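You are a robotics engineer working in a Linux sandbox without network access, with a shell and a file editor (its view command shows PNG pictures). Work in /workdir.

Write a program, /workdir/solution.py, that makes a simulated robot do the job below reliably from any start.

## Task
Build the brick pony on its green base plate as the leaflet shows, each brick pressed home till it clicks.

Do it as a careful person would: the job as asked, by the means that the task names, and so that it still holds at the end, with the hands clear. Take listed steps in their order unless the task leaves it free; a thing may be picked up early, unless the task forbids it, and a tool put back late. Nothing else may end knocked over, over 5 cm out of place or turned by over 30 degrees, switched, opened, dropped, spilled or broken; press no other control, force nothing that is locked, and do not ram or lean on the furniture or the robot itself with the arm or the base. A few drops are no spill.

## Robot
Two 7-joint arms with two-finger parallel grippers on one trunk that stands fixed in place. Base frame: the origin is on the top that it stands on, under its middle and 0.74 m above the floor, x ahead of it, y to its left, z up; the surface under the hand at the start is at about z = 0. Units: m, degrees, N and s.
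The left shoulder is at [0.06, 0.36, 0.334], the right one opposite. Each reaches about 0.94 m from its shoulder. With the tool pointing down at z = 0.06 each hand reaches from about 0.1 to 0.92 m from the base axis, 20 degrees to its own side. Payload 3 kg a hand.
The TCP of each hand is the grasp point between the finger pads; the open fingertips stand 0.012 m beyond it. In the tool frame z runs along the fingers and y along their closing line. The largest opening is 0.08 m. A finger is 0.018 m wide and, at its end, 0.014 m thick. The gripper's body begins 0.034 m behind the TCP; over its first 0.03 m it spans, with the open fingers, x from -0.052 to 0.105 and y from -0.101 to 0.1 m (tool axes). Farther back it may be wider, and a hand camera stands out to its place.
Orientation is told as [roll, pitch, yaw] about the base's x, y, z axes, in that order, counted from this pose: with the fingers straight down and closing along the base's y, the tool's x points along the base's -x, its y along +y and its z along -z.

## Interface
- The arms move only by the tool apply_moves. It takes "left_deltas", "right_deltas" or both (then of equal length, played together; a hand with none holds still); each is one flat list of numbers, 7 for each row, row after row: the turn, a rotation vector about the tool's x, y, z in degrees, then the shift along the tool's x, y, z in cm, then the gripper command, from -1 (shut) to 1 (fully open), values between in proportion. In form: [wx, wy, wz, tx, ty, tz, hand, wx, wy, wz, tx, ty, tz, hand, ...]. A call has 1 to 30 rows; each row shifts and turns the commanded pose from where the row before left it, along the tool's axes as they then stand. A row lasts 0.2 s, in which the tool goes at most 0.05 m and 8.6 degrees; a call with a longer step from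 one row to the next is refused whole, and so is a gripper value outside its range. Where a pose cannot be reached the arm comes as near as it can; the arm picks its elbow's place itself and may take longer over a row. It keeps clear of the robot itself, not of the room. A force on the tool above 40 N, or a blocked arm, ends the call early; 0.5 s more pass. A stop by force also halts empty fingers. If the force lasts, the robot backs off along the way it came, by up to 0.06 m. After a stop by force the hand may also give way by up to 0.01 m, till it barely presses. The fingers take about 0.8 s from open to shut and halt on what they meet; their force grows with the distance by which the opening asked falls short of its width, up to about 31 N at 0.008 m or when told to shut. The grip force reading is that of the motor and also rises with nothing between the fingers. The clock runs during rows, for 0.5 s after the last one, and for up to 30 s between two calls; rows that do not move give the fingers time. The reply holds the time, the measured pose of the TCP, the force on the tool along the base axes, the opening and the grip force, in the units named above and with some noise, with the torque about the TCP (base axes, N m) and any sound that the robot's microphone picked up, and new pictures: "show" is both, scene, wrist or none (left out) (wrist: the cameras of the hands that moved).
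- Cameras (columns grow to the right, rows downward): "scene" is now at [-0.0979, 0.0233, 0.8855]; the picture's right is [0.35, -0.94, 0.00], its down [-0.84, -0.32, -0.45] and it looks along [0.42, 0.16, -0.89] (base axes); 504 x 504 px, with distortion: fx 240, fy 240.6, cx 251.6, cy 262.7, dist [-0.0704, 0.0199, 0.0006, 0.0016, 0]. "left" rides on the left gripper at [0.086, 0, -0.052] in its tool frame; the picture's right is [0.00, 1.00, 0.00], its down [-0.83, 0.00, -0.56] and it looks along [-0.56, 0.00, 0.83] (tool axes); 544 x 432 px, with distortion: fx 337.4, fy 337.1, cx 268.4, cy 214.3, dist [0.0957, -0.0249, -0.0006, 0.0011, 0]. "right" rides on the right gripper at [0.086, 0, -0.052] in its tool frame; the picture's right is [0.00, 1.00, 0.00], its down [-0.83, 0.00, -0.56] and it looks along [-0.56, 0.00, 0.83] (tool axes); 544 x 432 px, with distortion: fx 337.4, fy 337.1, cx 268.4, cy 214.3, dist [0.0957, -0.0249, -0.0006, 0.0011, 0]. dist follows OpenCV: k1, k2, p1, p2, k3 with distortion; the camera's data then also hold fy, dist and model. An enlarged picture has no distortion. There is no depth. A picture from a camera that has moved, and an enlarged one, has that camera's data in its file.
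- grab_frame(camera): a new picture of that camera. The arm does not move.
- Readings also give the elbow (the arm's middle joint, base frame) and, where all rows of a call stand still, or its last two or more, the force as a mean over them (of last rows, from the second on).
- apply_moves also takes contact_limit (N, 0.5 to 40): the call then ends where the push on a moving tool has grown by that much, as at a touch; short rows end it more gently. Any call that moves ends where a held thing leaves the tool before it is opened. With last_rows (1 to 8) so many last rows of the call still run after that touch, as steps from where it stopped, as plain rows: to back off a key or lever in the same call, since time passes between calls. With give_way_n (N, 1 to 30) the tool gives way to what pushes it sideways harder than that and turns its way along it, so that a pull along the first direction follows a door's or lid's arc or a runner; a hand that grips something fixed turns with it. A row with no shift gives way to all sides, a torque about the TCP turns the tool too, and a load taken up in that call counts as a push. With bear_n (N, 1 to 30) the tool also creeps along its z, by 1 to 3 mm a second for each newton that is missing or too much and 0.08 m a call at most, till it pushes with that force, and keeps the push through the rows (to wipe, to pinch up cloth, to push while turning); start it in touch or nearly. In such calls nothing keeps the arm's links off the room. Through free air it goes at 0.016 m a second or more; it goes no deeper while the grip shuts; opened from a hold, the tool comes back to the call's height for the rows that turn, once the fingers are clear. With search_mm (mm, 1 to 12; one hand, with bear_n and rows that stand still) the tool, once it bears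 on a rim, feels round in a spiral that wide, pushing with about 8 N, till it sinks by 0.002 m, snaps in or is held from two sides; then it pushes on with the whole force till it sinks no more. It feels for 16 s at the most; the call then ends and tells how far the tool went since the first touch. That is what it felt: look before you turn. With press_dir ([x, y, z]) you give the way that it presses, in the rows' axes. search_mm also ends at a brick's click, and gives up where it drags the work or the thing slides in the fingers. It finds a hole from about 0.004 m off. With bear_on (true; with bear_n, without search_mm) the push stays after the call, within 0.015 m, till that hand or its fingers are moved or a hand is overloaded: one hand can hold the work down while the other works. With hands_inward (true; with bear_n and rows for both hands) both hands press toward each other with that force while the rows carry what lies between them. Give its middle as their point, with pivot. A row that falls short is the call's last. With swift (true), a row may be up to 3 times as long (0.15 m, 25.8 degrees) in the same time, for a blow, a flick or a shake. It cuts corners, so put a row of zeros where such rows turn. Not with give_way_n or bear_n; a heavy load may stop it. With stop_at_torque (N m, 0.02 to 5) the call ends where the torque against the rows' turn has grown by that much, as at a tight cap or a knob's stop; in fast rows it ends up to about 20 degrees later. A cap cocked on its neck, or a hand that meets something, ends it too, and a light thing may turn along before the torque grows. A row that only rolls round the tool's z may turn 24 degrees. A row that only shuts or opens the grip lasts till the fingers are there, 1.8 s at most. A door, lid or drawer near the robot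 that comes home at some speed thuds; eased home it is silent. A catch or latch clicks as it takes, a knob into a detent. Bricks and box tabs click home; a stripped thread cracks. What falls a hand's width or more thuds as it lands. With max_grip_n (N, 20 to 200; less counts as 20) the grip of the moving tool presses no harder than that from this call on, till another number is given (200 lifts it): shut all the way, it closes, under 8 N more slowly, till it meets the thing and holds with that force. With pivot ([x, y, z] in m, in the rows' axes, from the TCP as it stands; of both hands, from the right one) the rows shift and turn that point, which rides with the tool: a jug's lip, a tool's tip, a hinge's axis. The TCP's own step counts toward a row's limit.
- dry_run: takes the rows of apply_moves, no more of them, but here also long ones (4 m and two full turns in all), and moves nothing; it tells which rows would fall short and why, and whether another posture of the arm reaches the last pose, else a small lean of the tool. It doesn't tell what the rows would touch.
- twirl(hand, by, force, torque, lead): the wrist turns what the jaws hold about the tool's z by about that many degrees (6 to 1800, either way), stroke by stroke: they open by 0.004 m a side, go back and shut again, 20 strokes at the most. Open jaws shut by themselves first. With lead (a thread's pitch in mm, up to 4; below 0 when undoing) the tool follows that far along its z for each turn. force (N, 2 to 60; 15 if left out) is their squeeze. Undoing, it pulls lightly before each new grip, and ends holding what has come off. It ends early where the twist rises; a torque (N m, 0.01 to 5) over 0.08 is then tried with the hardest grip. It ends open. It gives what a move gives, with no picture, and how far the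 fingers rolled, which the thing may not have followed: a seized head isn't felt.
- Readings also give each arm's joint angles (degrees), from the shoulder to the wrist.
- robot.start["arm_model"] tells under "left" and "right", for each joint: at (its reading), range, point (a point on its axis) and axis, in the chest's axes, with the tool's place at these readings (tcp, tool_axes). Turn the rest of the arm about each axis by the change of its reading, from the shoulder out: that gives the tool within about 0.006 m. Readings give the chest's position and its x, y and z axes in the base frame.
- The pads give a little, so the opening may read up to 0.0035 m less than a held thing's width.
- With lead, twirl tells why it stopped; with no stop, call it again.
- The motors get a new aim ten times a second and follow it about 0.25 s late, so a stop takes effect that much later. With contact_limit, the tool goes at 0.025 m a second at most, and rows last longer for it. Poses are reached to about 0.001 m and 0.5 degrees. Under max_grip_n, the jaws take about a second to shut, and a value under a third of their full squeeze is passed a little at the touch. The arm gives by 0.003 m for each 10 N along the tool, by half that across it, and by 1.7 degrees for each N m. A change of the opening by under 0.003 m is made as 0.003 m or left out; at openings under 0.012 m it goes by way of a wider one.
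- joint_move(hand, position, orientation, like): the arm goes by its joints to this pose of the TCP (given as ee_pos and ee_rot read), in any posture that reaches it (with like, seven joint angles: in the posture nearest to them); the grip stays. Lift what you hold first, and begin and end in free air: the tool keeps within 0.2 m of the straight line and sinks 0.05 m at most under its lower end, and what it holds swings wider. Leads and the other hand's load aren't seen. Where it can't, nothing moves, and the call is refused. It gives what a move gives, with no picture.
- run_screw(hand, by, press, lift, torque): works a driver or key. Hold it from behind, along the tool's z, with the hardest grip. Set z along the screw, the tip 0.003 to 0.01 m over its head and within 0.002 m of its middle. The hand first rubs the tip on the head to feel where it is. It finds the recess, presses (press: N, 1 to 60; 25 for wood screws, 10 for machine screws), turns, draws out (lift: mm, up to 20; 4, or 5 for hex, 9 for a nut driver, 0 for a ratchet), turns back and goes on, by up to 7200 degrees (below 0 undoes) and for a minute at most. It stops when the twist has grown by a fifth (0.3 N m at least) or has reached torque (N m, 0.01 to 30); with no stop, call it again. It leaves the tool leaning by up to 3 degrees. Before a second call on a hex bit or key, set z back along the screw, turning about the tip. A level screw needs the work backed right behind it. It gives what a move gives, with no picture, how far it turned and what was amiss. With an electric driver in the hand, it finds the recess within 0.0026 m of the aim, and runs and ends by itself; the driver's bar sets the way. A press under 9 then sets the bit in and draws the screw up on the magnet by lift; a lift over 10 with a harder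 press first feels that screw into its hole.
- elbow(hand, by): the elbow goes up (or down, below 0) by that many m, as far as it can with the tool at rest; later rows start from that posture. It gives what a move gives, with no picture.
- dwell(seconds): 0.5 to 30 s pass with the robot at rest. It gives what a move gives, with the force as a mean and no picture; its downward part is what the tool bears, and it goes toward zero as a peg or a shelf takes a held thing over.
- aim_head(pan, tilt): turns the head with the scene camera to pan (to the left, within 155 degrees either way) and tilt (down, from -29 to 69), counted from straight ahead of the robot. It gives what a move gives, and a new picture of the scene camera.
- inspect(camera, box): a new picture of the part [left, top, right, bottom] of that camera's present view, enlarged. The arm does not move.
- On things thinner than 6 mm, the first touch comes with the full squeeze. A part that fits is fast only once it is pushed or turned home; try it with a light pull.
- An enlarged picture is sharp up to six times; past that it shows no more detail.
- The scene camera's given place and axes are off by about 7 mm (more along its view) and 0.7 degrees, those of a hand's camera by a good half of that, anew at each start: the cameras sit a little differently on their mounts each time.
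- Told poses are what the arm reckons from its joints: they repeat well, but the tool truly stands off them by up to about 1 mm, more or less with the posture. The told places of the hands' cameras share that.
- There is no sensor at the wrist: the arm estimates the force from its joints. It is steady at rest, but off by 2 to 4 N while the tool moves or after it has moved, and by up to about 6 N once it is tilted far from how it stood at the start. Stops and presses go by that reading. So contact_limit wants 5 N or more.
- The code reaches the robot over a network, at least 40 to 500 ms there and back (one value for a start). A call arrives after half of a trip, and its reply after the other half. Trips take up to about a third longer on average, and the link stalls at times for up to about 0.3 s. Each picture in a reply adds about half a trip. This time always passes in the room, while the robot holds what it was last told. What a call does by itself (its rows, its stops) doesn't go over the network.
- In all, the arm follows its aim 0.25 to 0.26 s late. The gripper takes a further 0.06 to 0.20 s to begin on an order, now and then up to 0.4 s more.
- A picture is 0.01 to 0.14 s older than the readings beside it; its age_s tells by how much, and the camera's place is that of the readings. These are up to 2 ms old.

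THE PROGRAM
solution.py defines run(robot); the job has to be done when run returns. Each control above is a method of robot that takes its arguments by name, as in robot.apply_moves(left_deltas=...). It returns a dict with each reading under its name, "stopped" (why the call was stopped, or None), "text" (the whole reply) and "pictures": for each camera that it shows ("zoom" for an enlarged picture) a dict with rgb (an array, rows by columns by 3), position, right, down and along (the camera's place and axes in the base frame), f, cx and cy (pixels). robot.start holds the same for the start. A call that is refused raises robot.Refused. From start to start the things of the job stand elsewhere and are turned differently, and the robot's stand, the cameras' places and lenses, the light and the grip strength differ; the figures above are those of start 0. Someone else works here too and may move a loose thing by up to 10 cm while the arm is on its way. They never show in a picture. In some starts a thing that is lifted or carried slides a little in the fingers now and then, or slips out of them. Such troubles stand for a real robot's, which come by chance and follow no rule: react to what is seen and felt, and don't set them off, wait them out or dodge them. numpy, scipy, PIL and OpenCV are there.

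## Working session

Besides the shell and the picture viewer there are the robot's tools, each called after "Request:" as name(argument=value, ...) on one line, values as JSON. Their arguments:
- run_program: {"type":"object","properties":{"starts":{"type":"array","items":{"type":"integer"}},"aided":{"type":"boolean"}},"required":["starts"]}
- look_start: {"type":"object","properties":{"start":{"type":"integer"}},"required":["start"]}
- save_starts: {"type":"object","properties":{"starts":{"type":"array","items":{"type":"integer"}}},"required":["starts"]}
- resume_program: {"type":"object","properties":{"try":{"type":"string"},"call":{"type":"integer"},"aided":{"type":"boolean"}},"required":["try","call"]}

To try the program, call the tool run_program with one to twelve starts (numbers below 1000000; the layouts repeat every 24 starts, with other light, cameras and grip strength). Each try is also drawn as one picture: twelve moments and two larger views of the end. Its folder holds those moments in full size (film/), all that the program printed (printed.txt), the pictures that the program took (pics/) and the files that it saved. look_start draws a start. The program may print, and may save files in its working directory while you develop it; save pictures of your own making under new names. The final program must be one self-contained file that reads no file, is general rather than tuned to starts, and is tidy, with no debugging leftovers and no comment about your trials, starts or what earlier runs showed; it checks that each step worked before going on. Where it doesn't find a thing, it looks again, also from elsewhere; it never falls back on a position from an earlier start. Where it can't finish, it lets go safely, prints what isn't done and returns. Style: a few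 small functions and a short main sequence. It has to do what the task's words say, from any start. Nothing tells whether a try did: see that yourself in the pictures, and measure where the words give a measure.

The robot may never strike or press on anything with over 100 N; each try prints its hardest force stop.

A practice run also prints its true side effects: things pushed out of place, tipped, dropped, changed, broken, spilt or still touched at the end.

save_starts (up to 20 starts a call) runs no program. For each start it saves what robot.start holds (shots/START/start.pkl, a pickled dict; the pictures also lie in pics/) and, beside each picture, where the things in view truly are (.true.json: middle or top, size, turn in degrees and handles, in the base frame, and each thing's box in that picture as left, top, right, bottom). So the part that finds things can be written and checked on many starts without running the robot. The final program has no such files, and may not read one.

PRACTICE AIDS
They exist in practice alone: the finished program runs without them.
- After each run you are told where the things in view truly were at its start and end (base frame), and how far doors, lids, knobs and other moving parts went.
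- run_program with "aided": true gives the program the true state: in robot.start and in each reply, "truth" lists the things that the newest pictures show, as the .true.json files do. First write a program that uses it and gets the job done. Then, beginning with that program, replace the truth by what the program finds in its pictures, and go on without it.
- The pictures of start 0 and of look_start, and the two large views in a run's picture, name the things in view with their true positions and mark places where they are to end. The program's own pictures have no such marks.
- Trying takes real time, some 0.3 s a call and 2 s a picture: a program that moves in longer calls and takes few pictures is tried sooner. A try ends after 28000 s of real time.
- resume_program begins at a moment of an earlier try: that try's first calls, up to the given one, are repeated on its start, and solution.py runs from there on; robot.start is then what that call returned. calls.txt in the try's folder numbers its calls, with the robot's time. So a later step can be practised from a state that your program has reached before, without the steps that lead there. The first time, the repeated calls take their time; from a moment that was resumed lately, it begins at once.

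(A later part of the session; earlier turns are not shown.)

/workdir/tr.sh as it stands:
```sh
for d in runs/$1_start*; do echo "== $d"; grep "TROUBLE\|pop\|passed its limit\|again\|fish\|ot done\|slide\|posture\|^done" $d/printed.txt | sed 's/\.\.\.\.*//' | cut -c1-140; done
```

Request:
run_program(starts=[72,84,79,66,69,56,58,59,63,64,65,67])

```text
start 72: the program ran to its end; ended at 1988 s after 1005 calls; force stops 0; side effects: none; picture: runs/039_start72/film.png
truly, at the start (base frame, m): green base plate middle [0.072, 0.21, 0.005], turned 1.0 degrees; orange round brick middle [0.4, 0.135, 0.012], turned -102.0 degrees; red round brick middle [0.465, 0.188, 0.012], turned -171.0 degrees; brown two-by-two brick middle [0.288, 0.391, 0.012], turned -32.0 degrees; brown two-by-two brick middle [0.278, 0.461, 0.012], turned -43.0 degrees; white two-by-two brick middle [0.16, -0.012, 0.012], turned 124.0 degrees; white two-by-two brick middle [0.198, -0.201, 0.012], turned 48.0 degrees; white two-by-six brick middle [0.184, 0.078, 0.012], turned 80.0 degrees; white two-by-three brick middle [0.302, 0.279, 0.012], turned 128.0 degrees; blue two-by-two brick middle [0.26, 0.081, 0.012], turned -58.0 degrees; white two-by-two brick middle [0.464, 0.346, 0.012], turned -8.0 degrees; pink two-by-two sloped brick middle [0.3, 0.64, 0.012], turned 67.0 degrees; yellow two-by-two building tile middle [0.37, 0.027, 0.003], turned -171.0 degrees; white two-by-two brick middle [0.374, 0.229, 0.012], turned 58.0 degrees; pink two-by-two sloped brick middle [0.424, 0.422, 0.012], turned -2.0 degrees; white one-by-two brick middle [0.373, 0.602, 0.012], turned -2.0 degrees
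truly, at the end (base frame, m): green base plate middle [0.254, 0.033, 0.005], turned 3.0 degrees; orange round brick middle [0.32, 0.005, 0.018], turned -87.0 degrees; red round brick middle [0.188, 0.061, 0.018], turned -177.0 degrees; white two-by-two brick middle [0.222, 0.031, 0.037], turned -87.0 degrees; white two-by-two brick middle [0.286, 0.035, 0.095], turned 3.0 degrees; white two-by-six brick middle [0.254, 0.033, 0.057], turned -177.0 degrees; white two-by-three brick middle [0.214, 0.03, 0.076], turned -177.0 degrees; blue two-by-two brick middle [0.254, 0.033, 0.076], turned -87.0 degrees; white two-by-two brick middle [0.286, 0.035, 0.076], turned 3.0 degrees; pink two-by-two sloped brick middle [0.27, 0.034, 0.133], turned -177.0 degrees; yellow two-by-two building tile middle [0.254, 0.033, 0.086], turned 94.0 degrees; white two-by-two brick middle [0.286, 0.035, 0.037], turned 3.0 degrees; white two-by-three brick middle [0.294, 0.035, 0.114], turned -177.0 degrees; pink two-by-two sloped brick middle [0.19, 0.029, 0.095], turned -176.0 degrees; white one-by-two brick middle [0.294, 0.035, 0.133], turned -87.0 degrees; white two-by-two sloped brick middle [0.318, 0.036, 0.134], turned 3.0 degrees
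[172 1964] seen 0 [-0.3 -0.1  4.1]
[173 1970] plate seen [253.57  34.41   0.72   0.46   0.02   3.61] 0.7257607557880799 0.4139854363245022
done 20 0 ...........................................................................................................................................................................................................................................................................................................................................................................................................................................................................................................................................................................................................................................................................................................................................................................................................................................................................................................................................................................................................................................................................................................................................................................................................................................................................................................................................................................................................................................................................................................................................................................................................................................................................................................................................................................................................................................................................................................................................................................................................................................................................................................................................................................................................................................................................................................................................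...................................................................................................

start 84: the program ran to its end; ended at 1733 s after 755 calls; force stops 0; side effects: none; picture: runs/039_start84/film.png
truly, at the start (base frame, m): green base plate middle [0.214, 0.325, 0.005], turned -100.0 degrees; orange round brick middle [0.168, 0.11, 0.012], turned -65.0 degrees; red round brick middle [0.366, 0.166, 0.012], turned -22.0 degrees; brown two-by-two brick middle [0.312, 0.346, 0.012], turned 21.0 degrees; brown two-by-two brick middle [0.329, 0.405, 0.012], turned 95.0 degrees; white two-by-two brick middle [0.332, -0.17, 0.012], turned 56.0 degrees; white two-by-two brick middle [0.171, -0.018, 0.012], turned 10.0 degrees; white two-by-six brick middle [0.095, -0.184, 0.012], turned 84.0 degrees; white two-by-three brick middle [0.43, 0.338, 0.012], turned -62.0 degrees; blue two-by-two brick middle [0.276, 0.202, 0.012], turned -72.0 degrees; pink two-by-two sloped brick middle [0.479, 0.44, 0.012], turned 122.0 degrees; yellow two-by-two building tile middle [0.112, -0.06, 0.003], turned -40.0 degrees; white two-by-two brick middle [0.349, 0.483, 0.012], turned -45.0 degrees; white two-by-three brick middle [0.356, 0.583, 0.012], turned -142.0 degrees; pink two-by-two sloped brick middle [0.286, 0.566, 0.012], turned 166.0 degrees; white two-by-two sloped brick middle [0.277, 0.007, 0.012], turned -54.0 degrees
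truly, at the end (base frame, m): green base plate middle [0.377, 0.213, 0.005], turned -99.0 degrees; orange round brick middle [0.418, 0.271, 0.018], turned -99.0 degrees; red round brick middle [0.335, 0.154, 0.018], turned -99.0 degrees; brown two-by-two brick middle [0.372, 0.181, 0.018], turned -9.0 degrees; brown two-by-two brick middle [0.382, 0.244, 0.018], turned 81.0 degrees; white two-by-two brick middle [0.372, 0.181, 0.037], turned 81.0 degrees; white two-by-two brick middle [0.382, 0.244, 0.037], turned 81.0 degrees; white two-by-six brick middle [0.377, 0.212, 0.057], turned 81.0 degrees; white two-by-three brick middle [0.371, 0.173, 0.076], turned -99.0 degrees; blue two-by-two brick middle [0.377, 0.212, 0.076], turned -99.0 degrees; white two-by-two brick middle [0.382, 0.244, 0.095], turned -9.0 degrees; pink two-by-two sloped brick middle [0.368, 0.149, 0.095], turned -98.0 degrees; yellow two-by-two building tile middle [0.377, 0.212, 0.086], turned -9.0 degrees; white two-by-two brick middle [0.382, 0.244, 0.076], turned -99.0 degrees; white two-by-three brick middle [0.383, 0.252, 0.114], turned 81.0 degrees; pink two-by-two sloped brick middle [0.38, 0.228, 0.133], turned -99.0 degrees
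481034947368 0.4366627702610744
[119 1732] elbow 0.031 [-33.9 -45.5 -33.5] [-56.2 -38.7 -15.9] [-75.21 -37.36  -0.01] [0.05 0.19 0.2 ] 1.7
done 20 0 ...........................................................................................................................................................................................................................................................................................................................................................................................................................................................................................................................................................................................................................................................................................................................................................................................................................................................................................................................................................................................................................................................................................................................................................................................................................................................................................................................................................................................................................................................................................................................................................................................................................................................................................................................................................................................................................................................................................................................................................................................................................................................................................................................................................................................................................................................................................................................................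...................................................................................................

start 79: the program ran to its end; ended at 1803 s after 809 calls; force stops 1, the hardest at 40 N; side effects: none; picture: runs/039_start79/film.png
truly, at the start (base frame, m): green base plate middle [0.331, -0.252, 0.005], turned -97.0 degrees; orange round brick middle [0.436, 0.125, 0.012], turned -107.0 degrees; red round brick middle [0.094, -0.008, 0.012], turned -12.0 degrees; brown two-by-two brick middle [0.151, 0.154, 0.012], turned 57.0 degrees; brown two-by-two brick middle [0.321, 0.184, 0.012], turned -8.0 degrees; white two-by-two brick middle [0.043, -0.218, 0.012], turned 162.0 degrees; white two-by-six brick middle [0.197, -0.275, 0.012], turned 179.0 degrees; white two-by-three brick middle [0.218, 0.305, 0.012], turned 136.0 degrees; blue two-by-two brick middle [0.174, -0.364, 0.012], turned -93.0 degrees; white two-by-two brick middle [0.384, 0.081, 0.012], turned -175.0 degrees; pink two-by-two sloped brick middle [0.15, -0.091, 0.012], turned -6.0 degrees; yellow two-by-two building tile middle [0.189, -0.21, 0.003], turned 106.0 degrees; white two-by-two brick middle [0.374, 0.019, 0.012], turned 123.0 degrees; white two-by-three brick middle [0.216, -0.132, 0.012], turned -1.0 degrees; pink two-by-two sloped brick middle [0.419, -0.104, 0.012], turned -22.0 degrees; white one-by-two brick middle [0.282, 0.082, 0.012], turned 78.0 degrees
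truly, at the end (base frame, m): green base plate middle [0.38, -0.122, 0.005], turned -98.0 degrees; orange round brick middle [0.421, -0.063, 0.018], turned -98.0 degrees; red round brick middle [0.34, -0.18, 0.018], turned -98.0 degrees; brown two-by-two brick middle [0.385, -0.09, 0.018], turned -8.0 degrees; brown two-by-two brick middle [0.376, -0.153, 0.018], turned -8.0 degrees; white two-by-two brick middle [0.385, -0.09, 0.095], turned 172.0 degrees; white two-by-two brick middle [0.385, -0.09, 0.076], turned 172.0 degrees; white two-by-six brick middle [0.381, -0.122, 0.057], turned -98.0 degrees; white two-by-three brick middle [0.386, -0.082, 0.114], turned -98.0 degrees; blue two-by-two brick middle [0.381, -0.122, 0.076], turned -8.0 degrees; white two-by-two brick middle [0.385, -0.09, 0.037], turned 172.0 degrees; pink two-by-two sloped brick middle [0.383, -0.106, 0.133], turned -98.0 degrees; yellow two-by-two building tile middle [0.381, -0.122, 0.086], turned 82.0 degrees; white two-by-two brick middle [0.376, -0.153, 0.037], turned 82.0 degrees; white two-by-three brick middle [0.375, -0.161, 0.076], turned 82.0 degrees; pink two-by-two sloped brick middle [0.372, -0.185, 0.095], turned -98.0 degrees
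836411449 0.3822502130492744
[140 1803] elbow 0.027 [-36.6 -44.6 -31.6] [-58.5 -38.6 -14. ] [-75.16 -37.36  -0.  ] [-0.02 -0.32  0.2 ] 1.7
done 20 0 ...........................................................................................................................................................................................................................................................................................................................................................................................................................................................................................................................................................................................................................................................................................................................................................................................................................................................................................................................................................................................................................................................................................................................................................................................................................................................................................................................................................................................................................................................................................................................................................................................................................................................................................................................................................................................................................................................................................................................................................................................................................................................................................................................................................................................................................................................................................................................................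...................................................................................................

start 66: the program ran to its end; ended at 1449 s after 748 calls; force stops 0; side effects: none; picture: runs/039_start66/film.png
truly, at the start (base frame, m): green base plate middle [0.411, -0.345, 0.005], turned -95.0 degrees; orange round brick middle [0.324, 0.004, 0.012], turned 69.0 degrees; red round brick middle [0.157, -0.093, 0.012], turned -45.0 degrees; brown two-by-two brick middle [0.457, 0.142, 0.012], turned 37.0 degrees; brown two-by-two brick middle [0.27, 0.185, 0.012], turned -154.0 degrees; white two-by-two brick middle [0.211, -0.18, 0.012], turned 46.0 degrees; white two-by-two brick middle [0.09, -0.183, 0.012], turned 120.0 degrees; white two-by-six brick middle [0.275, -0.384, 0.012], turned -28.0 degrees; white two-by-three brick middle [0.113, 0.119, 0.012], turned -140.0 degrees; blue two-by-two brick middle [0.245, -0.248, 0.012], turned -40.0 degrees; white two-by-two brick middle [0.351, 0.144, 0.012], turned 103.0 degrees; pink two-by-two sloped brick middle [0.306, -0.082, 0.012], turned -132.0 degrees; white two-by-two brick middle [0.416, 0.074, 0.012], turned -131.0 degrees; white two-by-three brick middle [0.395, -0.156, 0.012], turned -171.0 degrees; pink two-by-two sloped brick middle [0.211, 0.336, 0.012], turned 98.0 degrees; white one-by-two brick middle [0.183, 0.055, 0.012], turned -57.0 degrees
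truly, at the end (base frame, m): green base plate middle [0.409, -0.184, 0.005], turned -96.0 degrees; orange round brick middle [0.447, -0.123, 0.018], turned 84.0 degrees; red round brick middle [0.371, -0.244, 0.018], turned -6.0 degrees; brown two-by-two brick middle [0.406, -0.216, 0.018], turned -6.0 degrees; brown two-by-two brick middle [0.412, -0.152, 0.018], turned 174.0 degrees; white two-by-two brick middle [0.412, -0.152, 0.076], turned 84.0 degrees; white two-by-two brick middle [0.412, -0.152, 0.095], turned 174.0 degrees; white two-by-six brick middle [0.409, -0.184, 0.057], turned 84.0 degrees; white two-by-three brick middle [0.413, -0.144, 0.114], turned -96.0 degrees; blue two-by-two brick middle [0.409, -0.184, 0.076], turned 174.0 degrees; white two-by-two brick middle [0.412, -0.152, 0.037], turned 84.0 degrees; pink two-by-two sloped brick middle [0.403, -0.247, 0.095], turned -96.0 degrees; yellow two-by-two building tile middle [0.409, -0.184, 0.086], turned 84.0 degrees; white two-by-two brick middle [0.406, -0.216, 0.037], turned 175.0 degrees; white two-by-three brick middle [0.405, -0.223, 0.076], turned 84.0 degrees; pink two-by-two sloped brick middle [0.411, -0.168, 0.133], turned -96.0 degrees
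2092597690011 0.458065805843596
[121 1449] elbow 0.013 [-47.4 -40.9 -23.2] [-57.1 -38.8 -15.3] [-75.26 -37.32  -0.01] [ 0.   0.  -0.1] 1.2
done 20 0 ...........................................................................................................................................................................................................................................................................................................................................................................................................................................................................................................................................................................................................................................................................................................................................................................................................................................................................................................................................................................................................................................................................................................................................................................................................................................................................................................................................................................................................................................................................................................................................................................................................................................................................................................................................................................................................................................................................................................................................................................................................................................................................................................................................................................................................................................................................................................................................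...................................................................................................

start 69: the program ran to its end; ended at 1225 s after 717 calls; force stops 1, the hardest at 66 N; side effects: none; picture: runs/039_start69/film.png
truly, at the start (base frame, m): green base plate middle [0.179, -0.039, 0.005], turned 9.0 degrees; orange round brick middle [0.416, 0.33, 0.012], turned -74.0 degrees; red round brick middle [0.444, -0.03, 0.012], turned -128.0 degrees; brown two-by-two brick middle [0.308, 0.476, 0.012], turned -138.0 degrees; brown two-by-two brick middle [0.473, 0.415, 0.012], turned 105.0 degrees; white two-by-two brick middle [0.338, -0.17, 0.012], turned -171.0 degrees; white two-by-two brick middle [0.247, -0.295, 0.012], turned -60.0 degrees; white two-by-six brick middle [0.136, 0.131, 0.012], turned -162.0 degrees; white two-by-three brick middle [0.182, 0.227, 0.012], turned -174.0 degrees; blue two-by-two brick middle [0.162, -0.282, 0.012], turned -75.0 degrees; white two-by-two brick middle [0.496, 0.304, 0.012], turned -71.0 degrees; pink two-by-two sloped brick middle [0.219, 0.062, 0.012], turned 90.0 degrees; yellow two-by-two building tile middle [0.299, -0.235, 0.003], turned 111.0 degrees; white two-by-three brick middle [0.24, 0.307, 0.012], turned 8.0 degrees; pink two-by-two sloped brick middle [0.203, 0.365, 0.012], turned -2.0 degrees; white one-by-two brick middle [0.415, 0.059, 0.012], turned 48.0 degrees
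truly, at the end (base frame, m): green base plate middle [0.29, -0.02, 0.005], turned 9.0 degrees; orange round brick middle [0.359, -0.041, 0.018], turned -81.0 degrees; red round brick middle [0.222, 0.001, 0.018], turned -171.0 degrees; white two-by-six brick middle [0.29, -0.02, 0.057], turned -171.0 degrees; white two-by-three brick middle [0.251, -0.026, 0.076], turned -171.0 degrees; pink two-by-two sloped brick middle [0.227, -0.03, 0.095], turned -170.0 degrees; yellow two-by-two building tile middle [0.29, -0.02, 0.086], turned 99.0 degrees; pink two-by-two sloped brick middle [0.306, -0.017, 0.133], turned -170.0 degrees; white two-by-two sloped brick middle [0.354, -0.009, 0.133], turned 10.0 degrees; pink two-by-two building plate middle [0.322, -0.014, 0.146], turned 99.0 degrees; white round brick middle [0.329, -0.005, 0.159], turned -74.0 degrees
95160719 0.41168518102871965
[117 1224] elbow 0.037 [-31.7 -47.1 -35.1] [-57.1 -39.1 -15.3] [-75.16 -37.31  -0.  ] [-0.02  0.31  0.9 ] 1.4
done 20 0 .............................................................................................................................................................................................................................................................................................................................................................................................................................................................................................................................................................................................................................................................................................................................................................................................................................................................................................................................................................................................................................................................................................................................................................................................................................................................................................................................................................................................................................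.................................................................................................................................................................................................................................................................................................................................................................................................................................................................................................................................................................................................................................................................................................................................................................................................................................................................................................................................................................................................................

start 56: the program ran to its end; ended at 1556 s after 841 calls; force stops 0; side effects: none; picture: runs/039_start56/film.png
truly, at the start (base frame, m): green base plate middle [0.377, 0.176, 0.005], turned -6.0 degrees; orange round brick middle [0.219, 0.359, 0.012], turned -14.0 degrees; red round brick middle [0.457, 0.319, 0.012], turned 100.0 degrees; brown two-by-two brick middle [0.232, 0.289, 0.012], turned -81.0 degrees; brown two-by-two brick middle [0.332, 0.504, 0.012], turned 162.0 degrees; white two-by-two brick middle [0.239, 0.122, 0.012], turned -50.0 degrees; white two-by-two brick middle [0.431, 0.043, 0.012], turned -26.0 degrees; white two-by-six brick middle [0.273, -0.092, 0.012], turned -110.0 degrees; white two-by-three brick middle [0.284, 0.595, 0.012], turned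 -48.0 degrees; blue two-by-two brick middle [0.112, -0.237, 0.012], turned -7.0 degrees; white two-by-two brick middle [0.174, 0.26, 0.012], turned -124.0 degrees; pink two-by-two sloped brick middle [0.388, 0.451, 0.012], turned -85.0 degrees; yellow two-by-two building tile middle [0.154, 0.097, 0.003], turned -39.0 degrees; white two-by-three brick middle [0.35, 0.075, 0.012], turned 179.0 degrees; pink two-by-two sloped brick middle [0.319, 0.316, 0.012], turned 36.0 degrees; white one-by-two brick middle [0.316, 0.262, 0.012], turned -172.0 degrees
truly, at the end (base frame, m): green base plate middle [0.382, 0.18, 0.005], turned -5.0 degrees; orange round brick middle [0.322, 0.218, 0.018], turned -95.0 degrees; red round brick middle [0.443, 0.142, 0.018], turned 85.0 degrees; brown two-by-two brick middle [0.351, 0.183, 0.018], turned -5.0 degrees; white two-by-two brick middle [0.351, 0.183, 0.037], turned -95.0 degrees; white two-by-six brick middle [0.382, 0.18, 0.057], turned 175.0 degrees; white two-by-three brick middle [0.422, 0.176, 0.076], turned -5.0 degrees; pink two-by-two sloped brick middle [0.446, 0.174, 0.095], turned -5.0 degrees; white two-by-three brick middle [0.343, 0.183, 0.114], turned 175.0 degrees; pink two-by-two sloped brick middle [0.366, 0.181, 0.133], turned -5.0 degrees; white two-by-two sloped brick middle [0.319, 0.186, 0.133], turned 175.0 degrees; pink two-by-two building plate middle [0.351, 0.183, 0.146], turned 175.0 degrees; white round brick middle [0.343, 0.191, 0.159], turned 149.0 degrees; white round brick middle [0.342, 0.176, 0.159], turned 20.0 degrees; green toy bow middle [0.238, 0.824, 0.008], turned -75.0 degrees; white hair bead middle [0.338, 0.839, 0.008], turned -90.0 degrees
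794049186 0.3545416683595294
[130 1556] elbow 0.025 [-37.  -44.1 -31.1] [-55.8 -38.9 -16.2] [-75.22 -37.35  -0.01] [-0.14  0.24  0.  ] 1.3
done 20 0 ...........................................................................................................................................................................................................................................................................................................................................................................................................................................................................................................................................................................................................................................................................................................................................................................................................................................................................................................................................................................................................................................................................................................................................................................................................................................................................................................................................................................................................................................................................................................................................................................................................................................................................................................................................................................................................................................................................................................................................................................................................................................................................................................................................................................................................................................................................................................................................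...................................................................................................

start 58: the program ran to its end; ended at 1695 s after 829 calls; force stops 0; side effects: none; picture: runs/039_start58/film.png
truly, at the start (base frame, m): green base plate middle [0.396, -0.26, 0.005], turned 55.0 degrees; orange round brick middle [0.251, 0.272, 0.012], turned -93.0 degrees; red round brick middle [0.273, -0.043, 0.012], turned -13.0 degrees; brown two-by-two brick middle [0.387, 0.004, 0.012], turned 23.0 degrees; brown two-by-two brick middle [0.44, 0.242, 0.012], turned 51.0 degrees; white two-by-two brick middle [0.135, 0.057, 0.012], turned 78.0 degrees; white two-by-six brick middle [0.232, 0.017, 0.012], turned 170.0 degrees; white two-by-three brick middle [0.326, 0.213, 0.012], turned 26.0 degrees; blue two-by-two brick middle [0.312, -0.12, 0.012], turned -24.0 degrees; white two-by-two brick middle [0.392, 0.407, 0.012], turned 142.0 degrees; pink two-by-two sloped brick middle [0.319, 0.088, 0.012], turned 175.0 degrees; yellow two-by-two building tile middle [0.2, 0.125, 0.003], turned 21.0 degrees; white two-by-two brick middle [0.195, 0.191, 0.012], turned -36.0 degrees; white two-by-three brick middle [0.322, 0.337, 0.012], turned -78.0 degrees; pink two-by-two sloped brick middle [0.48, 0.143, 0.012], turned 51.0 degrees; white one-by-two brick middle [0.252, 0.388, 0.012], turned 111.0 degrees
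truly, at the end (base frame, m): green base plate middle [0.41, -0.148, 0.005], turned 54.0 degrees; orange round brick middle [0.474, -0.115, 0.018], turned -36.0 degrees; red round brick middle [0.347, -0.181, 0.018], turned -36.0 degrees; brown two-by-two brick middle [0.392, -0.174, 0.018], turned 54.0 degrees; brown two-by-two brick middle [0.429, -0.122, 0.018], turned 54.0 degrees; white two-by-two brick middle [0.43, -0.122, 0.076], turned -36.0 degrees; white two-by-two brick middle [0.43, -0.122, 0.095], turned -126.0 degrees; white two-by-six brick middle [0.411, -0.148, 0.057], turned -126.0 degrees; white two-by-three brick middle [0.387, -0.18, 0.076], turned 54.0 degrees; blue two-by-two brick middle [0.411, -0.148, 0.076], turned 54.0 degrees; white two-by-two brick middle [0.429, -0.122, 0.037], turned 54.0 degrees; pink two-by-two sloped brick middle [0.42, -0.135, 0.133], turned -127.0 degrees; yellow two-by-two building tile middle [0.411, -0.148, 0.086], turned -36.0 degrees; white two-by-two brick middle [0.392, -0.174, 0.037], turned -126.0 degrees; white two-by-three brick middle [0.435, -0.116, 0.114], turned -126.0 degrees; pink two-by-two sloped brick middle [0.372, -0.2, 0.095], turned -126.0 degrees
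3. -28. 145. -20.  75.  18.]
[136 1695] elbow 0.021 [-40.4 -43.1 -28.5] [-56.2 -39.  -15.9] [-75.16 -37.34   0.01] [ 0.03 -0.1   0.4 ] 1.5
done 20 0 ...........................................................................................................................................................................................................................................................................................................................................................................................................................................................................................................................................................................................................................................................................................................................................................................................................................................................................................................................................................................................................................................................................................................................................................................................................................................................................................................................................................................................................................................................................................................................................................................................................................................................................................................................................................................................................................................................................................................................................................................................................................................................................................................................................................................................................................................................................................................................................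...................................................................................................

start 59: the program ran to its end; ended at 1487 s after 748 calls; force stops 0; side effects: none; picture: runs/039_start59/film.png
truly, at the start (base frame, m): green base plate middle [0.188, 0.164, 0.005], turned 22.0 degrees; orange round brick middle [0.271, -0.103, 0.012], turned 169.0 degrees; red round brick middle [0.492, 0.255, 0.012], turned 77.0 degrees; brown two-by-two brick middle [0.344, 0.183, 0.012], turned 90.0 degrees; brown two-by-two brick middle [0.356, 0.092, 0.012], turned -172.0 degrees; white two-by-two brick middle [0.207, -0.448, 0.012], turned -92.0 degrees; white two-by-two brick middle [0.218, -0.184, 0.012], turned 116.0 degrees; white two-by-six brick middle [0.422, -0.409, 0.012], turned -11.0 degrees; white two-by-three brick middle [0.412, 0.019, 0.012], turned 59.0 degrees; blue two-by-two brick middle [0.347, -0.285, 0.012], turned -122.0 degrees; white two-by-two brick middle [0.329, 0.359, 0.012], turned -57.0 degrees; yellow two-by-two building tile middle [0.22, -0.258, 0.003], turned 53.0 degrees; white two-by-two brick middle [0.214, 0.351, 0.012], turned 134.0 degrees; white two-by-three brick middle [0.11, -0.04, 0.012], turned 84.0 degrees; pink two-by-two sloped brick middle [0.476, 0.48, 0.012], turned -155.0 degrees; white one-by-two brick middle [0.442, 0.209, 0.012], turned -170.0 degrees
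truly, at the end (base frame, m): green base plate middle [0.259, 0.035, 0.005], turned 23.0 degrees; orange round brick middle [0.331, 0.03, 0.018], turned -157.0 degrees; red round brick middle [0.188, 0.039, 0.018], turned 113.0 degrees; brown two-by-two brick middle [0.289, 0.047, 0.018], turned 113.0 degrees; brown two-by-two brick middle [0.23, 0.022, 0.018], turned -157.0 degrees; white two-by-two brick middle [0.289, 0.047, 0.076], turned -67.0 degrees; white two-by-two brick middle [0.23, 0.022, 0.037], turned 113.0 degrees; white two-by-six brick middle [0.259, 0.035, 0.057], turned 23.0 degrees; white two-by-three brick middle [0.223, 0.019, 0.076], turned 23.0 degrees; blue two-by-two brick middle [0.26, 0.035, 0.076], turned -67.0 degrees; white two-by-two brick middle [0.289, 0.047, 0.037], turned -67.0 degrees; pink two-by-two sloped brick middle [0.274, 0.041, 0.133], turned -157.0 degrees; yellow two-by-two building tile middle [0.26, 0.035, 0.087], turned 23.0 degrees; white two-by-two brick middle [0.289, 0.047, 0.095], turned -157.0 degrees; white two-by-three brick middle [0.296, 0.05, 0.114], turned 23.0 degrees; pink two-by-two sloped brick middle [0.2, 0.01, 0.095], turned -157.0 degrees
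 -42. -27. 146. -18.  74.  17.]
[132 1487] elbow 0.017 [-43.2 -42.  -26.5] [-59.1 -38.3 -13.6] [-75.21 -37.32  -0.01] [0.03 0.1  0.2 ] 1.4
done 20 0 ...........................................................................................................................................................................................................................................................................................................................................................................................................................................................................................................................................................................................................................................................................................................................................................................................................................................................................................................................................................................................................................................................................................................................................................................................................................................................................................................................................................................................................................................................................................................................................................................................................................................................................................................................................................................................................................................................................................................................................................................................................................................................................................................................................................................................................................................................................................................................................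...................................................................................................

start 63: the program ran to its end; ended at 1378 s after 723 calls; force stops 0; side effects: none; picture: runs/039_start63/film.png
truly, at the start (base frame, m): green base plate middle [0.185, -0.197, 0.005], turned 22.0 degrees; orange round brick middle [0.435, -0.141, 0.012], turned -66.0 degrees; red round brick middle [0.324, 0.261, 0.012], turned 104.0 degrees; brown two-by-two brick middle [0.519, 0.118, 0.012], turned -9.0 degrees; brown two-by-two brick middle [0.208, 0.194, 0.012], turned -115.0 degrees; white two-by-two brick middle [0.404, -0.368, 0.012], turned -22.0 degrees; white two-by-two brick middle [0.344, -0.197, 0.012], turned -8.0 degrees; white two-by-six brick middle [0.349, -0.348, 0.012], turned 92.0 degrees; white two-by-three brick middle [0.268, 0.123, 0.012], turned 131.0 degrees; blue two-by-two brick middle [0.403, -0.256, 0.012], turned -22.0 degrees; white two-by-two brick middle [0.261, 0.006, 0.012], turned -123.0 degrees; pink two-by-two sloped brick middle [0.311, 0.192, 0.012], turned -87.0 degrees; yellow two-by-two building tile middle [0.276, -0.343, 0.003], turned 175.0 degrees; white two-by-two brick middle [0.143, 0.209, 0.012], turned -104.0 degrees; white two-by-three brick middle [0.329, -0.122, 0.012], turned 35.0 degrees; pink two-by-two sloped brick middle [0.41, -0.048, 0.012], turned -118.0 degrees
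truly, at the end (base frame, m): green base plate middle [0.347, -0.062, 0.005], turned 22.0 degrees; orange round brick middle [0.418, -0.068, 0.018], turned -69.0 degrees; red round brick middle [0.275, -0.056, 0.018], turned 112.0 degrees; brown two-by-two brick middle [0.376, -0.05, 0.018], turned -68.0 degrees; brown two-by-two brick middle [0.317, -0.074, 0.018], turned -158.0 degrees; white two-by-two brick middle [0.317, -0.074, 0.037], turned 22.0 degrees; white two-by-two brick middle [0.376, -0.05, 0.076], turned 22.0 degrees; white two-by-six brick middle [0.347, -0.062, 0.057], turned 22.0 degrees; white two-by-three brick middle [0.309, -0.077, 0.076], turned -158.0 degrees; blue two-by-two brick middle [0.347, -0.062, 0.076], turned 22.0 degrees; white two-by-two brick middle [0.376, -0.05, 0.037], turned -68.0 degrees; pink two-by-two sloped brick middle [0.287, -0.085, 0.095], turned -159.0 degrees; yellow two-by-two building tile middle [0.347, -0.062, 0.087], turned -158.0 degrees; white two-by-two brick middle [0.377, -0.05, 0.095], turned -68.0 degrees; white two-by-three brick middle [0.384, -0.047, 0.114], turned 22.0 degrees; pink two-by-two sloped brick middle [0.362, -0.056, 0.134], turned -158.0 degrees
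38962538 0.41598862179521257
[114 1378] elbow 0.013 [-47.  -41.  -23.5] [-60.2 -38.3 -12.6] [-75.19 -37.35  -0.  ] [ 0.1  -0.39 -0.2 ] 1.1
done 20 0 ...........................................................................................................................................................................................................................................................................................................................................................................................................................................................................................................................................................................................................................................................................................................................................................................................................................................................................................................................................................................................................................................................................................................................................................................................................................................................................................................................................................................................................................................................................................................................................................................................................................................................................................................................................................................................................................................................................................................................................................................................................................................................................................................................................................................................................................................................................................................................................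...................................................................................................

start 64: the program ran to its end; ended at 1445 s after 707 calls; force stops 0; side effects: none; picture: runs/039_start64/film.png
truly, at the start (base frame, m): green base plate middle [0.314, -0.114, 0.005], turned -82.0 degrees; orange round brick middle [0.47, -0.204, 0.012], turned 34.0 degrees; red round brick middle [0.26, 0.098, 0.012], turned -68.0 degrees; brown two-by-two brick middle [0.214, 0.226, 0.012], turned -159.0 degrees; brown two-by-two brick middle [0.191, 0.149, 0.012], turned -52.0 degrees; white two-by-two brick middle [0.327, -0.471, 0.012], turned -123.0 degrees; white two-by-two brick middle [0.312, -0.302, 0.012], turned 111.0 degrees; white two-by-six brick middle [0.158, -0.149, 0.012], turned -30.0 degrees; white two-by-three brick middle [0.422, -0.083, 0.012], turned 31.0 degrees; blue two-by-two brick middle [0.381, -0.282, 0.012], turned -48.0 degrees; white two-by-two brick middle [0.396, 0.228, 0.012], turned 64.0 degrees; pink two-by-two sloped brick middle [0.442, 0.051, 0.012], turned -116.0 degrees; yellow two-by-two building tile middle [0.491, -0.548, 0.003], turned -159.0 degrees; white two-by-two brick middle [0.274, 0.288, 0.012], turned 135.0 degrees; white two-by-three brick middle [0.281, 0.016, 0.012], turned 112.0 degrees; pink two-by-two sloped brick middle [0.402, 0.115, 0.012], turned -5.0 degrees
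truly, at the end (base frame, m): green base plate middle [0.315, -0.121, 0.005], turned -86.0 degrees; orange round brick middle [0.342, -0.055, 0.018], turned 4.0 degrees; red round brick middle [0.288, -0.187, 0.018], turned -86.0 degrees; brown two-by-two brick middle [0.313, -0.089, 0.018], turned 94.0 degrees; brown two-by-two brick middle [0.317, -0.153, 0.018], turned -86.0 degrees; white two-by-two brick middle [0.313, -0.089, 0.076], turned 4.0 degrees; white two-by-two brick middle [0.313, -0.089, 0.037], turned 4.0 degrees; white two-by-six brick middle [0.315, -0.121, 0.057], turned -86.0 degrees; white two-by-three brick middle [0.312, -0.081, 0.114], turned -86.0 degrees; blue two-by-two brick middle [0.315, -0.121, 0.076], turned -86.0 degrees; white two-by-two brick middle [0.317, -0.153, 0.037], turned 4.0 degrees; pink two-by-two sloped brick middle [0.314, -0.105, 0.133], turned -86.0 degrees; yellow two-by-two building tile middle [0.315, -0.121, 0.087], turned -86.0 degrees; white two-by-two brick middle [0.313, -0.089, 0.095], turned -86.0 degrees; white two-by-three brick middle [0.318, -0.161, 0.076], turned 94.0 degrees; pink two-by-two sloped brick middle [0.32, -0.185, 0.095], turned -86.0 degrees
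87140131 0.39221274521346483
[113 1445] elbow 0.059 [-22.1 -52.3 -41.4] [-56.9 -38.9 -15.5] [-75.16 -37.3    0.01] [ 0.03 -0.1  -0.1 ] 1.8
done 20 0 ...........................................................................................................................................................................................................................................................................................................................................................................................................................................................................................................................................................................................................................................................................................................................................................................................................................................................................................................................................................................................................................................................................................................................................................................................................................................................................................................................................................................................................................................................................................................................................................................................................................................................................................................................................................................................................................................................................................................................................................................................................................................................................................................................................................................................................................................................................................................................................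...................................................................................................

start 65: the program ran to its end; ended at 1443 s after 769 calls; force stops 0; side effects: none; picture: runs/039_start65/film.png
truly, at the start (base frame, m): green base plate middle [0.285, -0.188, 0.005], turned 83.0 degrees; orange round brick middle [0.29, 0.198, 0.012], turned 151.0 degrees; red round brick middle [0.33, 0.004, 0.012], turned -155.0 degrees; brown two-by-two brick middle [0.223, 0.07, 0.012], turned 36.0 degrees; brown two-by-two brick middle [0.367, 0.17, 0.012], turned -104.0 degrees; white two-by-two brick middle [0.364, -0.415, 0.012], turned 4.0 degrees; white two-by-two brick middle [0.169, -0.297, 0.012], turned -15.0 degrees; white two-by-three brick middle [0.303, 0.066, 0.012], turned -99.0 degrees; white two-by-two brick middle [0.161, -0.066, 0.012], turned -103.0 degrees; pink two-by-two sloped brick middle [0.436, 0.298, 0.012], turned 32.0 degrees; yellow two-by-two building tile middle [0.466, -0.112, 0.003], turned 129.0 degrees; white two-by-two brick middle [0.318, 0.387, 0.012], turned 164.0 degrees; white two-by-three brick middle [0.419, -0.031, 0.012], turned -96.0 degrees; pink two-by-two sloped brick middle [0.153, 0.118, 0.012], turned -163.0 degrees; white one-by-two brick middle [0.14, -0.195, 0.012], turned 119.0 degrees; white two-by-two sloped brick middle [0.335, -0.354, 0.012], turned 158.0 degrees
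truly, at the end (base frame, m): green base plate middle [0.369, -0.125, 0.005], turned 76.0 degrees; orange round brick middle [0.415, -0.071, 0.018], turned 76.0 degrees; red round brick middle [0.323, -0.18, 0.018], turned 166.0 degrees; brown two-by-two brick middle [0.362, -0.156, 0.018], turned -14.0 degrees; brown two-by-two brick middle [0.377, -0.094, 0.018], turned -104.0 degrees; white two-by-two brick middle [0.377, -0.094, 0.037], turned 166.0 degrees; white two-by-two brick middle [0.377, -0.094, 0.095], turned -14.0 degrees; white two-by-six brick middle [0.369, -0.125, 0.057], turned -104.0 degrees; white two-by-three brick middle [0.36, -0.164, 0.076], turned -104.0 degrees; blue two-by-two brick middle [0.369, -0.125, 0.076], turned -14.0 degrees; white two-by-two brick middle [0.362, -0.156, 0.037], turned -104.0 degrees; pink two-by-two sloped brick middle [0.354, -0.188, 0.095], turned -104.0 degrees; yellow two-by-two building tile middle [0.369, -0.125, 0.087], turned -14.0 degrees; white two-by-two brick middle [0.377, -0.094, 0.076], turned 166.0 degrees; white two-by-three brick middle [0.379, -0.086, 0.114], turned -104.0 degrees; pink two-by-two sloped brick middle [0.373, -0.11, 0.133], turned -104.0 degrees
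786052804 0.3973898919149478
[126 1443] elbow 0.008 [-53.2 -39.7 -18.3] [-59.7 -38.6 -13. ] [-75.2  -37.35  -0.01] [ 0.32  0.02 -0.7 ] 1.0
done 20 0 ...........................................................................................................................................................................................................................................................................................................................................................................................................................................................................................................................................................................................................................................................................................................................................................................................................................................................................................................................................................................................................................................................................................................................................................................................................................................................................................................................................................................................................................................................................................................................................................................................................................................................................................................................................................................................................................................................................................................................................................................................................................................................................................................................................................................................................................................................................................................................................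...................................................................................................

start 67: the program ran to its end; ended at 1300 s after 682 calls; force stops 0; side effects: none; picture: runs/039_start67/film.png
truly, at the start (base frame, m): green base plate middle [0.299, -0.103, 0.005], turned -90.0 degrees; orange round brick middle [0.457, 0.101, 0.012], turned 178.0 degrees; red round brick middle [0.459, -0.121, 0.012], turned -166.0 degrees; brown two-by-two brick middle [0.471, 0.259, 0.012], turned -98.0 degrees; brown two-by-two brick middle [0.353, 0.146, 0.012], turned -10.0 degrees; white two-by-two brick middle [0.265, -0.503, 0.012], turned -139.0 degrees; white two-by-two brick middle [0.444, -0.264, 0.012], turned -159.0 degrees; white two-by-six brick middle [0.265, -0.241, 0.012], turned -140.0 degrees; white two-by-three brick middle [0.279, 0.25, 0.012], turned 142.0 degrees; blue two-by-two brick middle [0.213, -0.109, 0.012], turned 141.0 degrees; white two-by-two brick middle [0.391, -0.182, 0.012], turned -143.0 degrees; pink two-by-two sloped brick middle [0.08, 0.099, 0.012], turned 170.0 degrees; yellow two-by-two building tile middle [0.121, -0.071, 0.003], turned -163.0 degrees; white two-by-two brick middle [0.176, 0.156, 0.012], turned -49.0 degrees; white two-by-three brick middle [0.408, 0.016, 0.012], turned 179.0 degrees; pink two-by-two sloped brick middle [0.309, 0.052, 0.012], turned 13.0 degrees
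truly, at the end (base frame, m): green base plate middle [0.302, -0.107, 0.005], turned -90.0 degrees; orange round brick middle [0.335, -0.044, 0.018], turned 180.0 degrees; red round brick middle [0.27, -0.171, 0.018], turned 180.0 degrees; brown two-by-two brick middle [0.303, -0.075, 0.018], turned 180.0 degrees; brown two-by-two brick middle [0.302, -0.139, 0.018], turned -90.0 degrees; white two-by-two brick middle [0.303, -0.075, 0.037], turned 179.0 degrees; white two-by-six brick middle [0.303, -0.107, 0.057], turned -90.0 degrees; white two-by-three brick middle [0.303, -0.067, 0.114], turned 89.0 degrees; pink two-by-two sloped brick middle [0.303, -0.091, 0.133], turned -91.0 degrees; yellow two-by-two building tile middle [0.303, -0.107, 0.087], turned 180.0 degrees; white two-by-three brick middle [0.302, -0.147, 0.076], turned 89.0 degrees; pink two-by-two sloped brick middle [0.302, -0.171, 0.095], turned -91.0 degrees; white one-by-two brick middle [0.303, -0.067, 0.133], turned 0.0 degrees; white two-by-two sloped brick middle [0.303, -0.043, 0.133], turned 90.0 degrees; pink two-by-two building plate middle [0.303, -0.075, 0.146], turned 0.0 degrees
308672332 0.3825248225970956
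[113 1300] elbow 0.073 [-17.4 -55.5 -43.9] [-54.6 -39.2 -17.1] [-75.16 -37.32   0.  ] [ 0.17  0.26 -0.2 ] 1.8
done 20 0 ........................................................................................................................................................................................................................................................................................................................................................................................................................................................................................................................................................................................................................................................................................................................................................................................................................................................................................................................................................................................................................................................................................................................................................................................................................................................................................................................................................................................................................................................................................................................................................................................................................................................................................................................................................................................................................................................................................................................................................................................................................................................................................................................................................................................................................................................................................................................................................................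......................................................................
```

```bash
cd /workdir && sh tr.sh 039
```

```text
== runs/039_start56
[76 860] TROUBLE the white piece is not where it was
[124 1468] posture left [ -19.6   48.2   69.   146.1 -113.3   53.7  118.5] [115.57  35.25 -56.25 153.74 -27.31 -16.    78.67]
[125 1490] posture left [-163.2   91.3  130.1  139.2  -58.3  115.9   58.2] [-75.16 -37.34   0.01 146.56   0.    70.78  -0.18]
done 20 0 
== runs/039_start58
[12 126] slide left [ 394.51 -259.8    24.5     0.      0.    115.48] [0.02 0.11 0.  ]
[63 828] TROUBLE the piece has slipped out of the fingers
[88 1131] TROUBLE the piece has slipped out of the fingers
done 20 0 
== runs/039_start59
[12 112] slide right [188.05 164.7   24.5    0.     0.    81.94] [ 0.07 -0.13  0.  ]
[23 246] TROUBLE the brown piece is not where it was
[47 487] TROUBLE the piece has slipped out of the fingers
[65 683] TROUBLE the piece has slipped out of the fingers
done 20 0 
== runs/039_start63
[14 238] slide left [ 184.45 -197.13   26.42   -0.     15.      7.07] [0.17 0.14 0.  ]
done 20 0 
== runs/039_start64
done 20 0 
== runs/039_start65
[13 162] TROUBLE the white piece is not where it was
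[18 221] slide left [ 285.16 -188.95   24.5     0.      0.    112.6 ] [0.09 0.07 0.  ]
[74 868] TROUBLE the yellow piece is not where it was
[121 1382] posture right [  36.3   20.7   29.9  141.2  109.2    6.4 -145. ] [  1.04  35.29  57.45 154.96  27.55 -16.64 -79.22]
done 20 0 
== runs/039_start66
[14 225] slide left [ 411.32 -344.48   24.5     0.      0.   -170.22] [-0.    0.16  0.  ]
[71 876] posture right [ -26.2   53.5   72.3  150.6 -116.8   59.5  118.4] [118.76  36.05 -59.02 157.29 -27.35 -18.15  80.64]
[96 1187] TROUBLE the pink piece is not where it was
done 20 0 
== runs/039_start67
done 20 0 
== runs/039_start69
[12 104] slide left [179.13 -39.31  26.42   0.    15.     9.03] [0.08 0.01 0.  ]
[12 172] told ['stopped in row 5 (left hand): the force on the tool passed its limit at 66 N (the readings are from after the stop); the com
[98 1006] told ['heard: pop']
[102 1044] told ['heard: click, pop']
[102 1051] again brown 2x2 [19.2  0.   6.4] 122 1
done 20 0 
== runs/039_start72
[18 321] TROUBLE the piece has slipped out of the fingers
[23 380] slide right [ 72.55 171.03  27.5   -0.    38.   -29.15] [ 0.19 -0.18  0.  ]
[30 491] TROUBLE the piece has slipped out of the fingers
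[103 1205] TROUBLE the piece has slipped out of the fingers
[116 1322] TROUBLE the piece has slipped out of the fingers
[136 1520] posture left [  78.4  -11.3 -136.3  160.4  -35.5   13.4 -136.3] [ -49.3     7.18    0.    162.18   -0.02   10.64 -161.8 ]
[137 1528] TROUBLE the piece has slipped out of the fingers
done 20 0 
== runs/039_start79
[13 195] slide left [ 334.86 -222.73   24.5     0.      0.    128.49] [0.05 0.13 0.  ]
[22 359] TROUBLE the orange piece is not where it was
[46 590] told ['heard: click', 'stopped in row 2 (right hand): the force on the tool passed its limit at 40 N (the readings are from after t
[48 636] TROUBLE the piece has slipped out of the fingers
[54 679] TROUBLE the white piece is not where it was
[60 735] TROUBLE the piece has slipped out of the fingers
[125 1597] posture right [  30.4   19.1   32.8  144.4  113.2    7.6 -150.5] [ -5.05  36.3   60.3  158.76  27.62 -19.03 -81.44]
done 20 0 
== runs/039_start84
[20 402] slide right [254.29 317.6   27.5    0.    38.   -25.15] [ 0.17 -0.11  0.  ]
[82 1258] posture left [  89.5  -10.2 -121.7  161.6  -10.9   41.9   12.8] [-29.75   5.03   1.94 161.89   3.69  41.03   2.15]
[83 1266] dry left hand would fall short: row 20, 21, 22, 23, 24 (row 20: joint 1, 2 at its end (1 is at the shoulder); short by 0.057 m and
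[92 1392] posture left [  68.5   -8.7 -129.5  165.6  -36.4   11.  -112.8] [ -50.91    4.27   -0.    167.4    -0.01    8.34 -138.22]
done 20 0 
```

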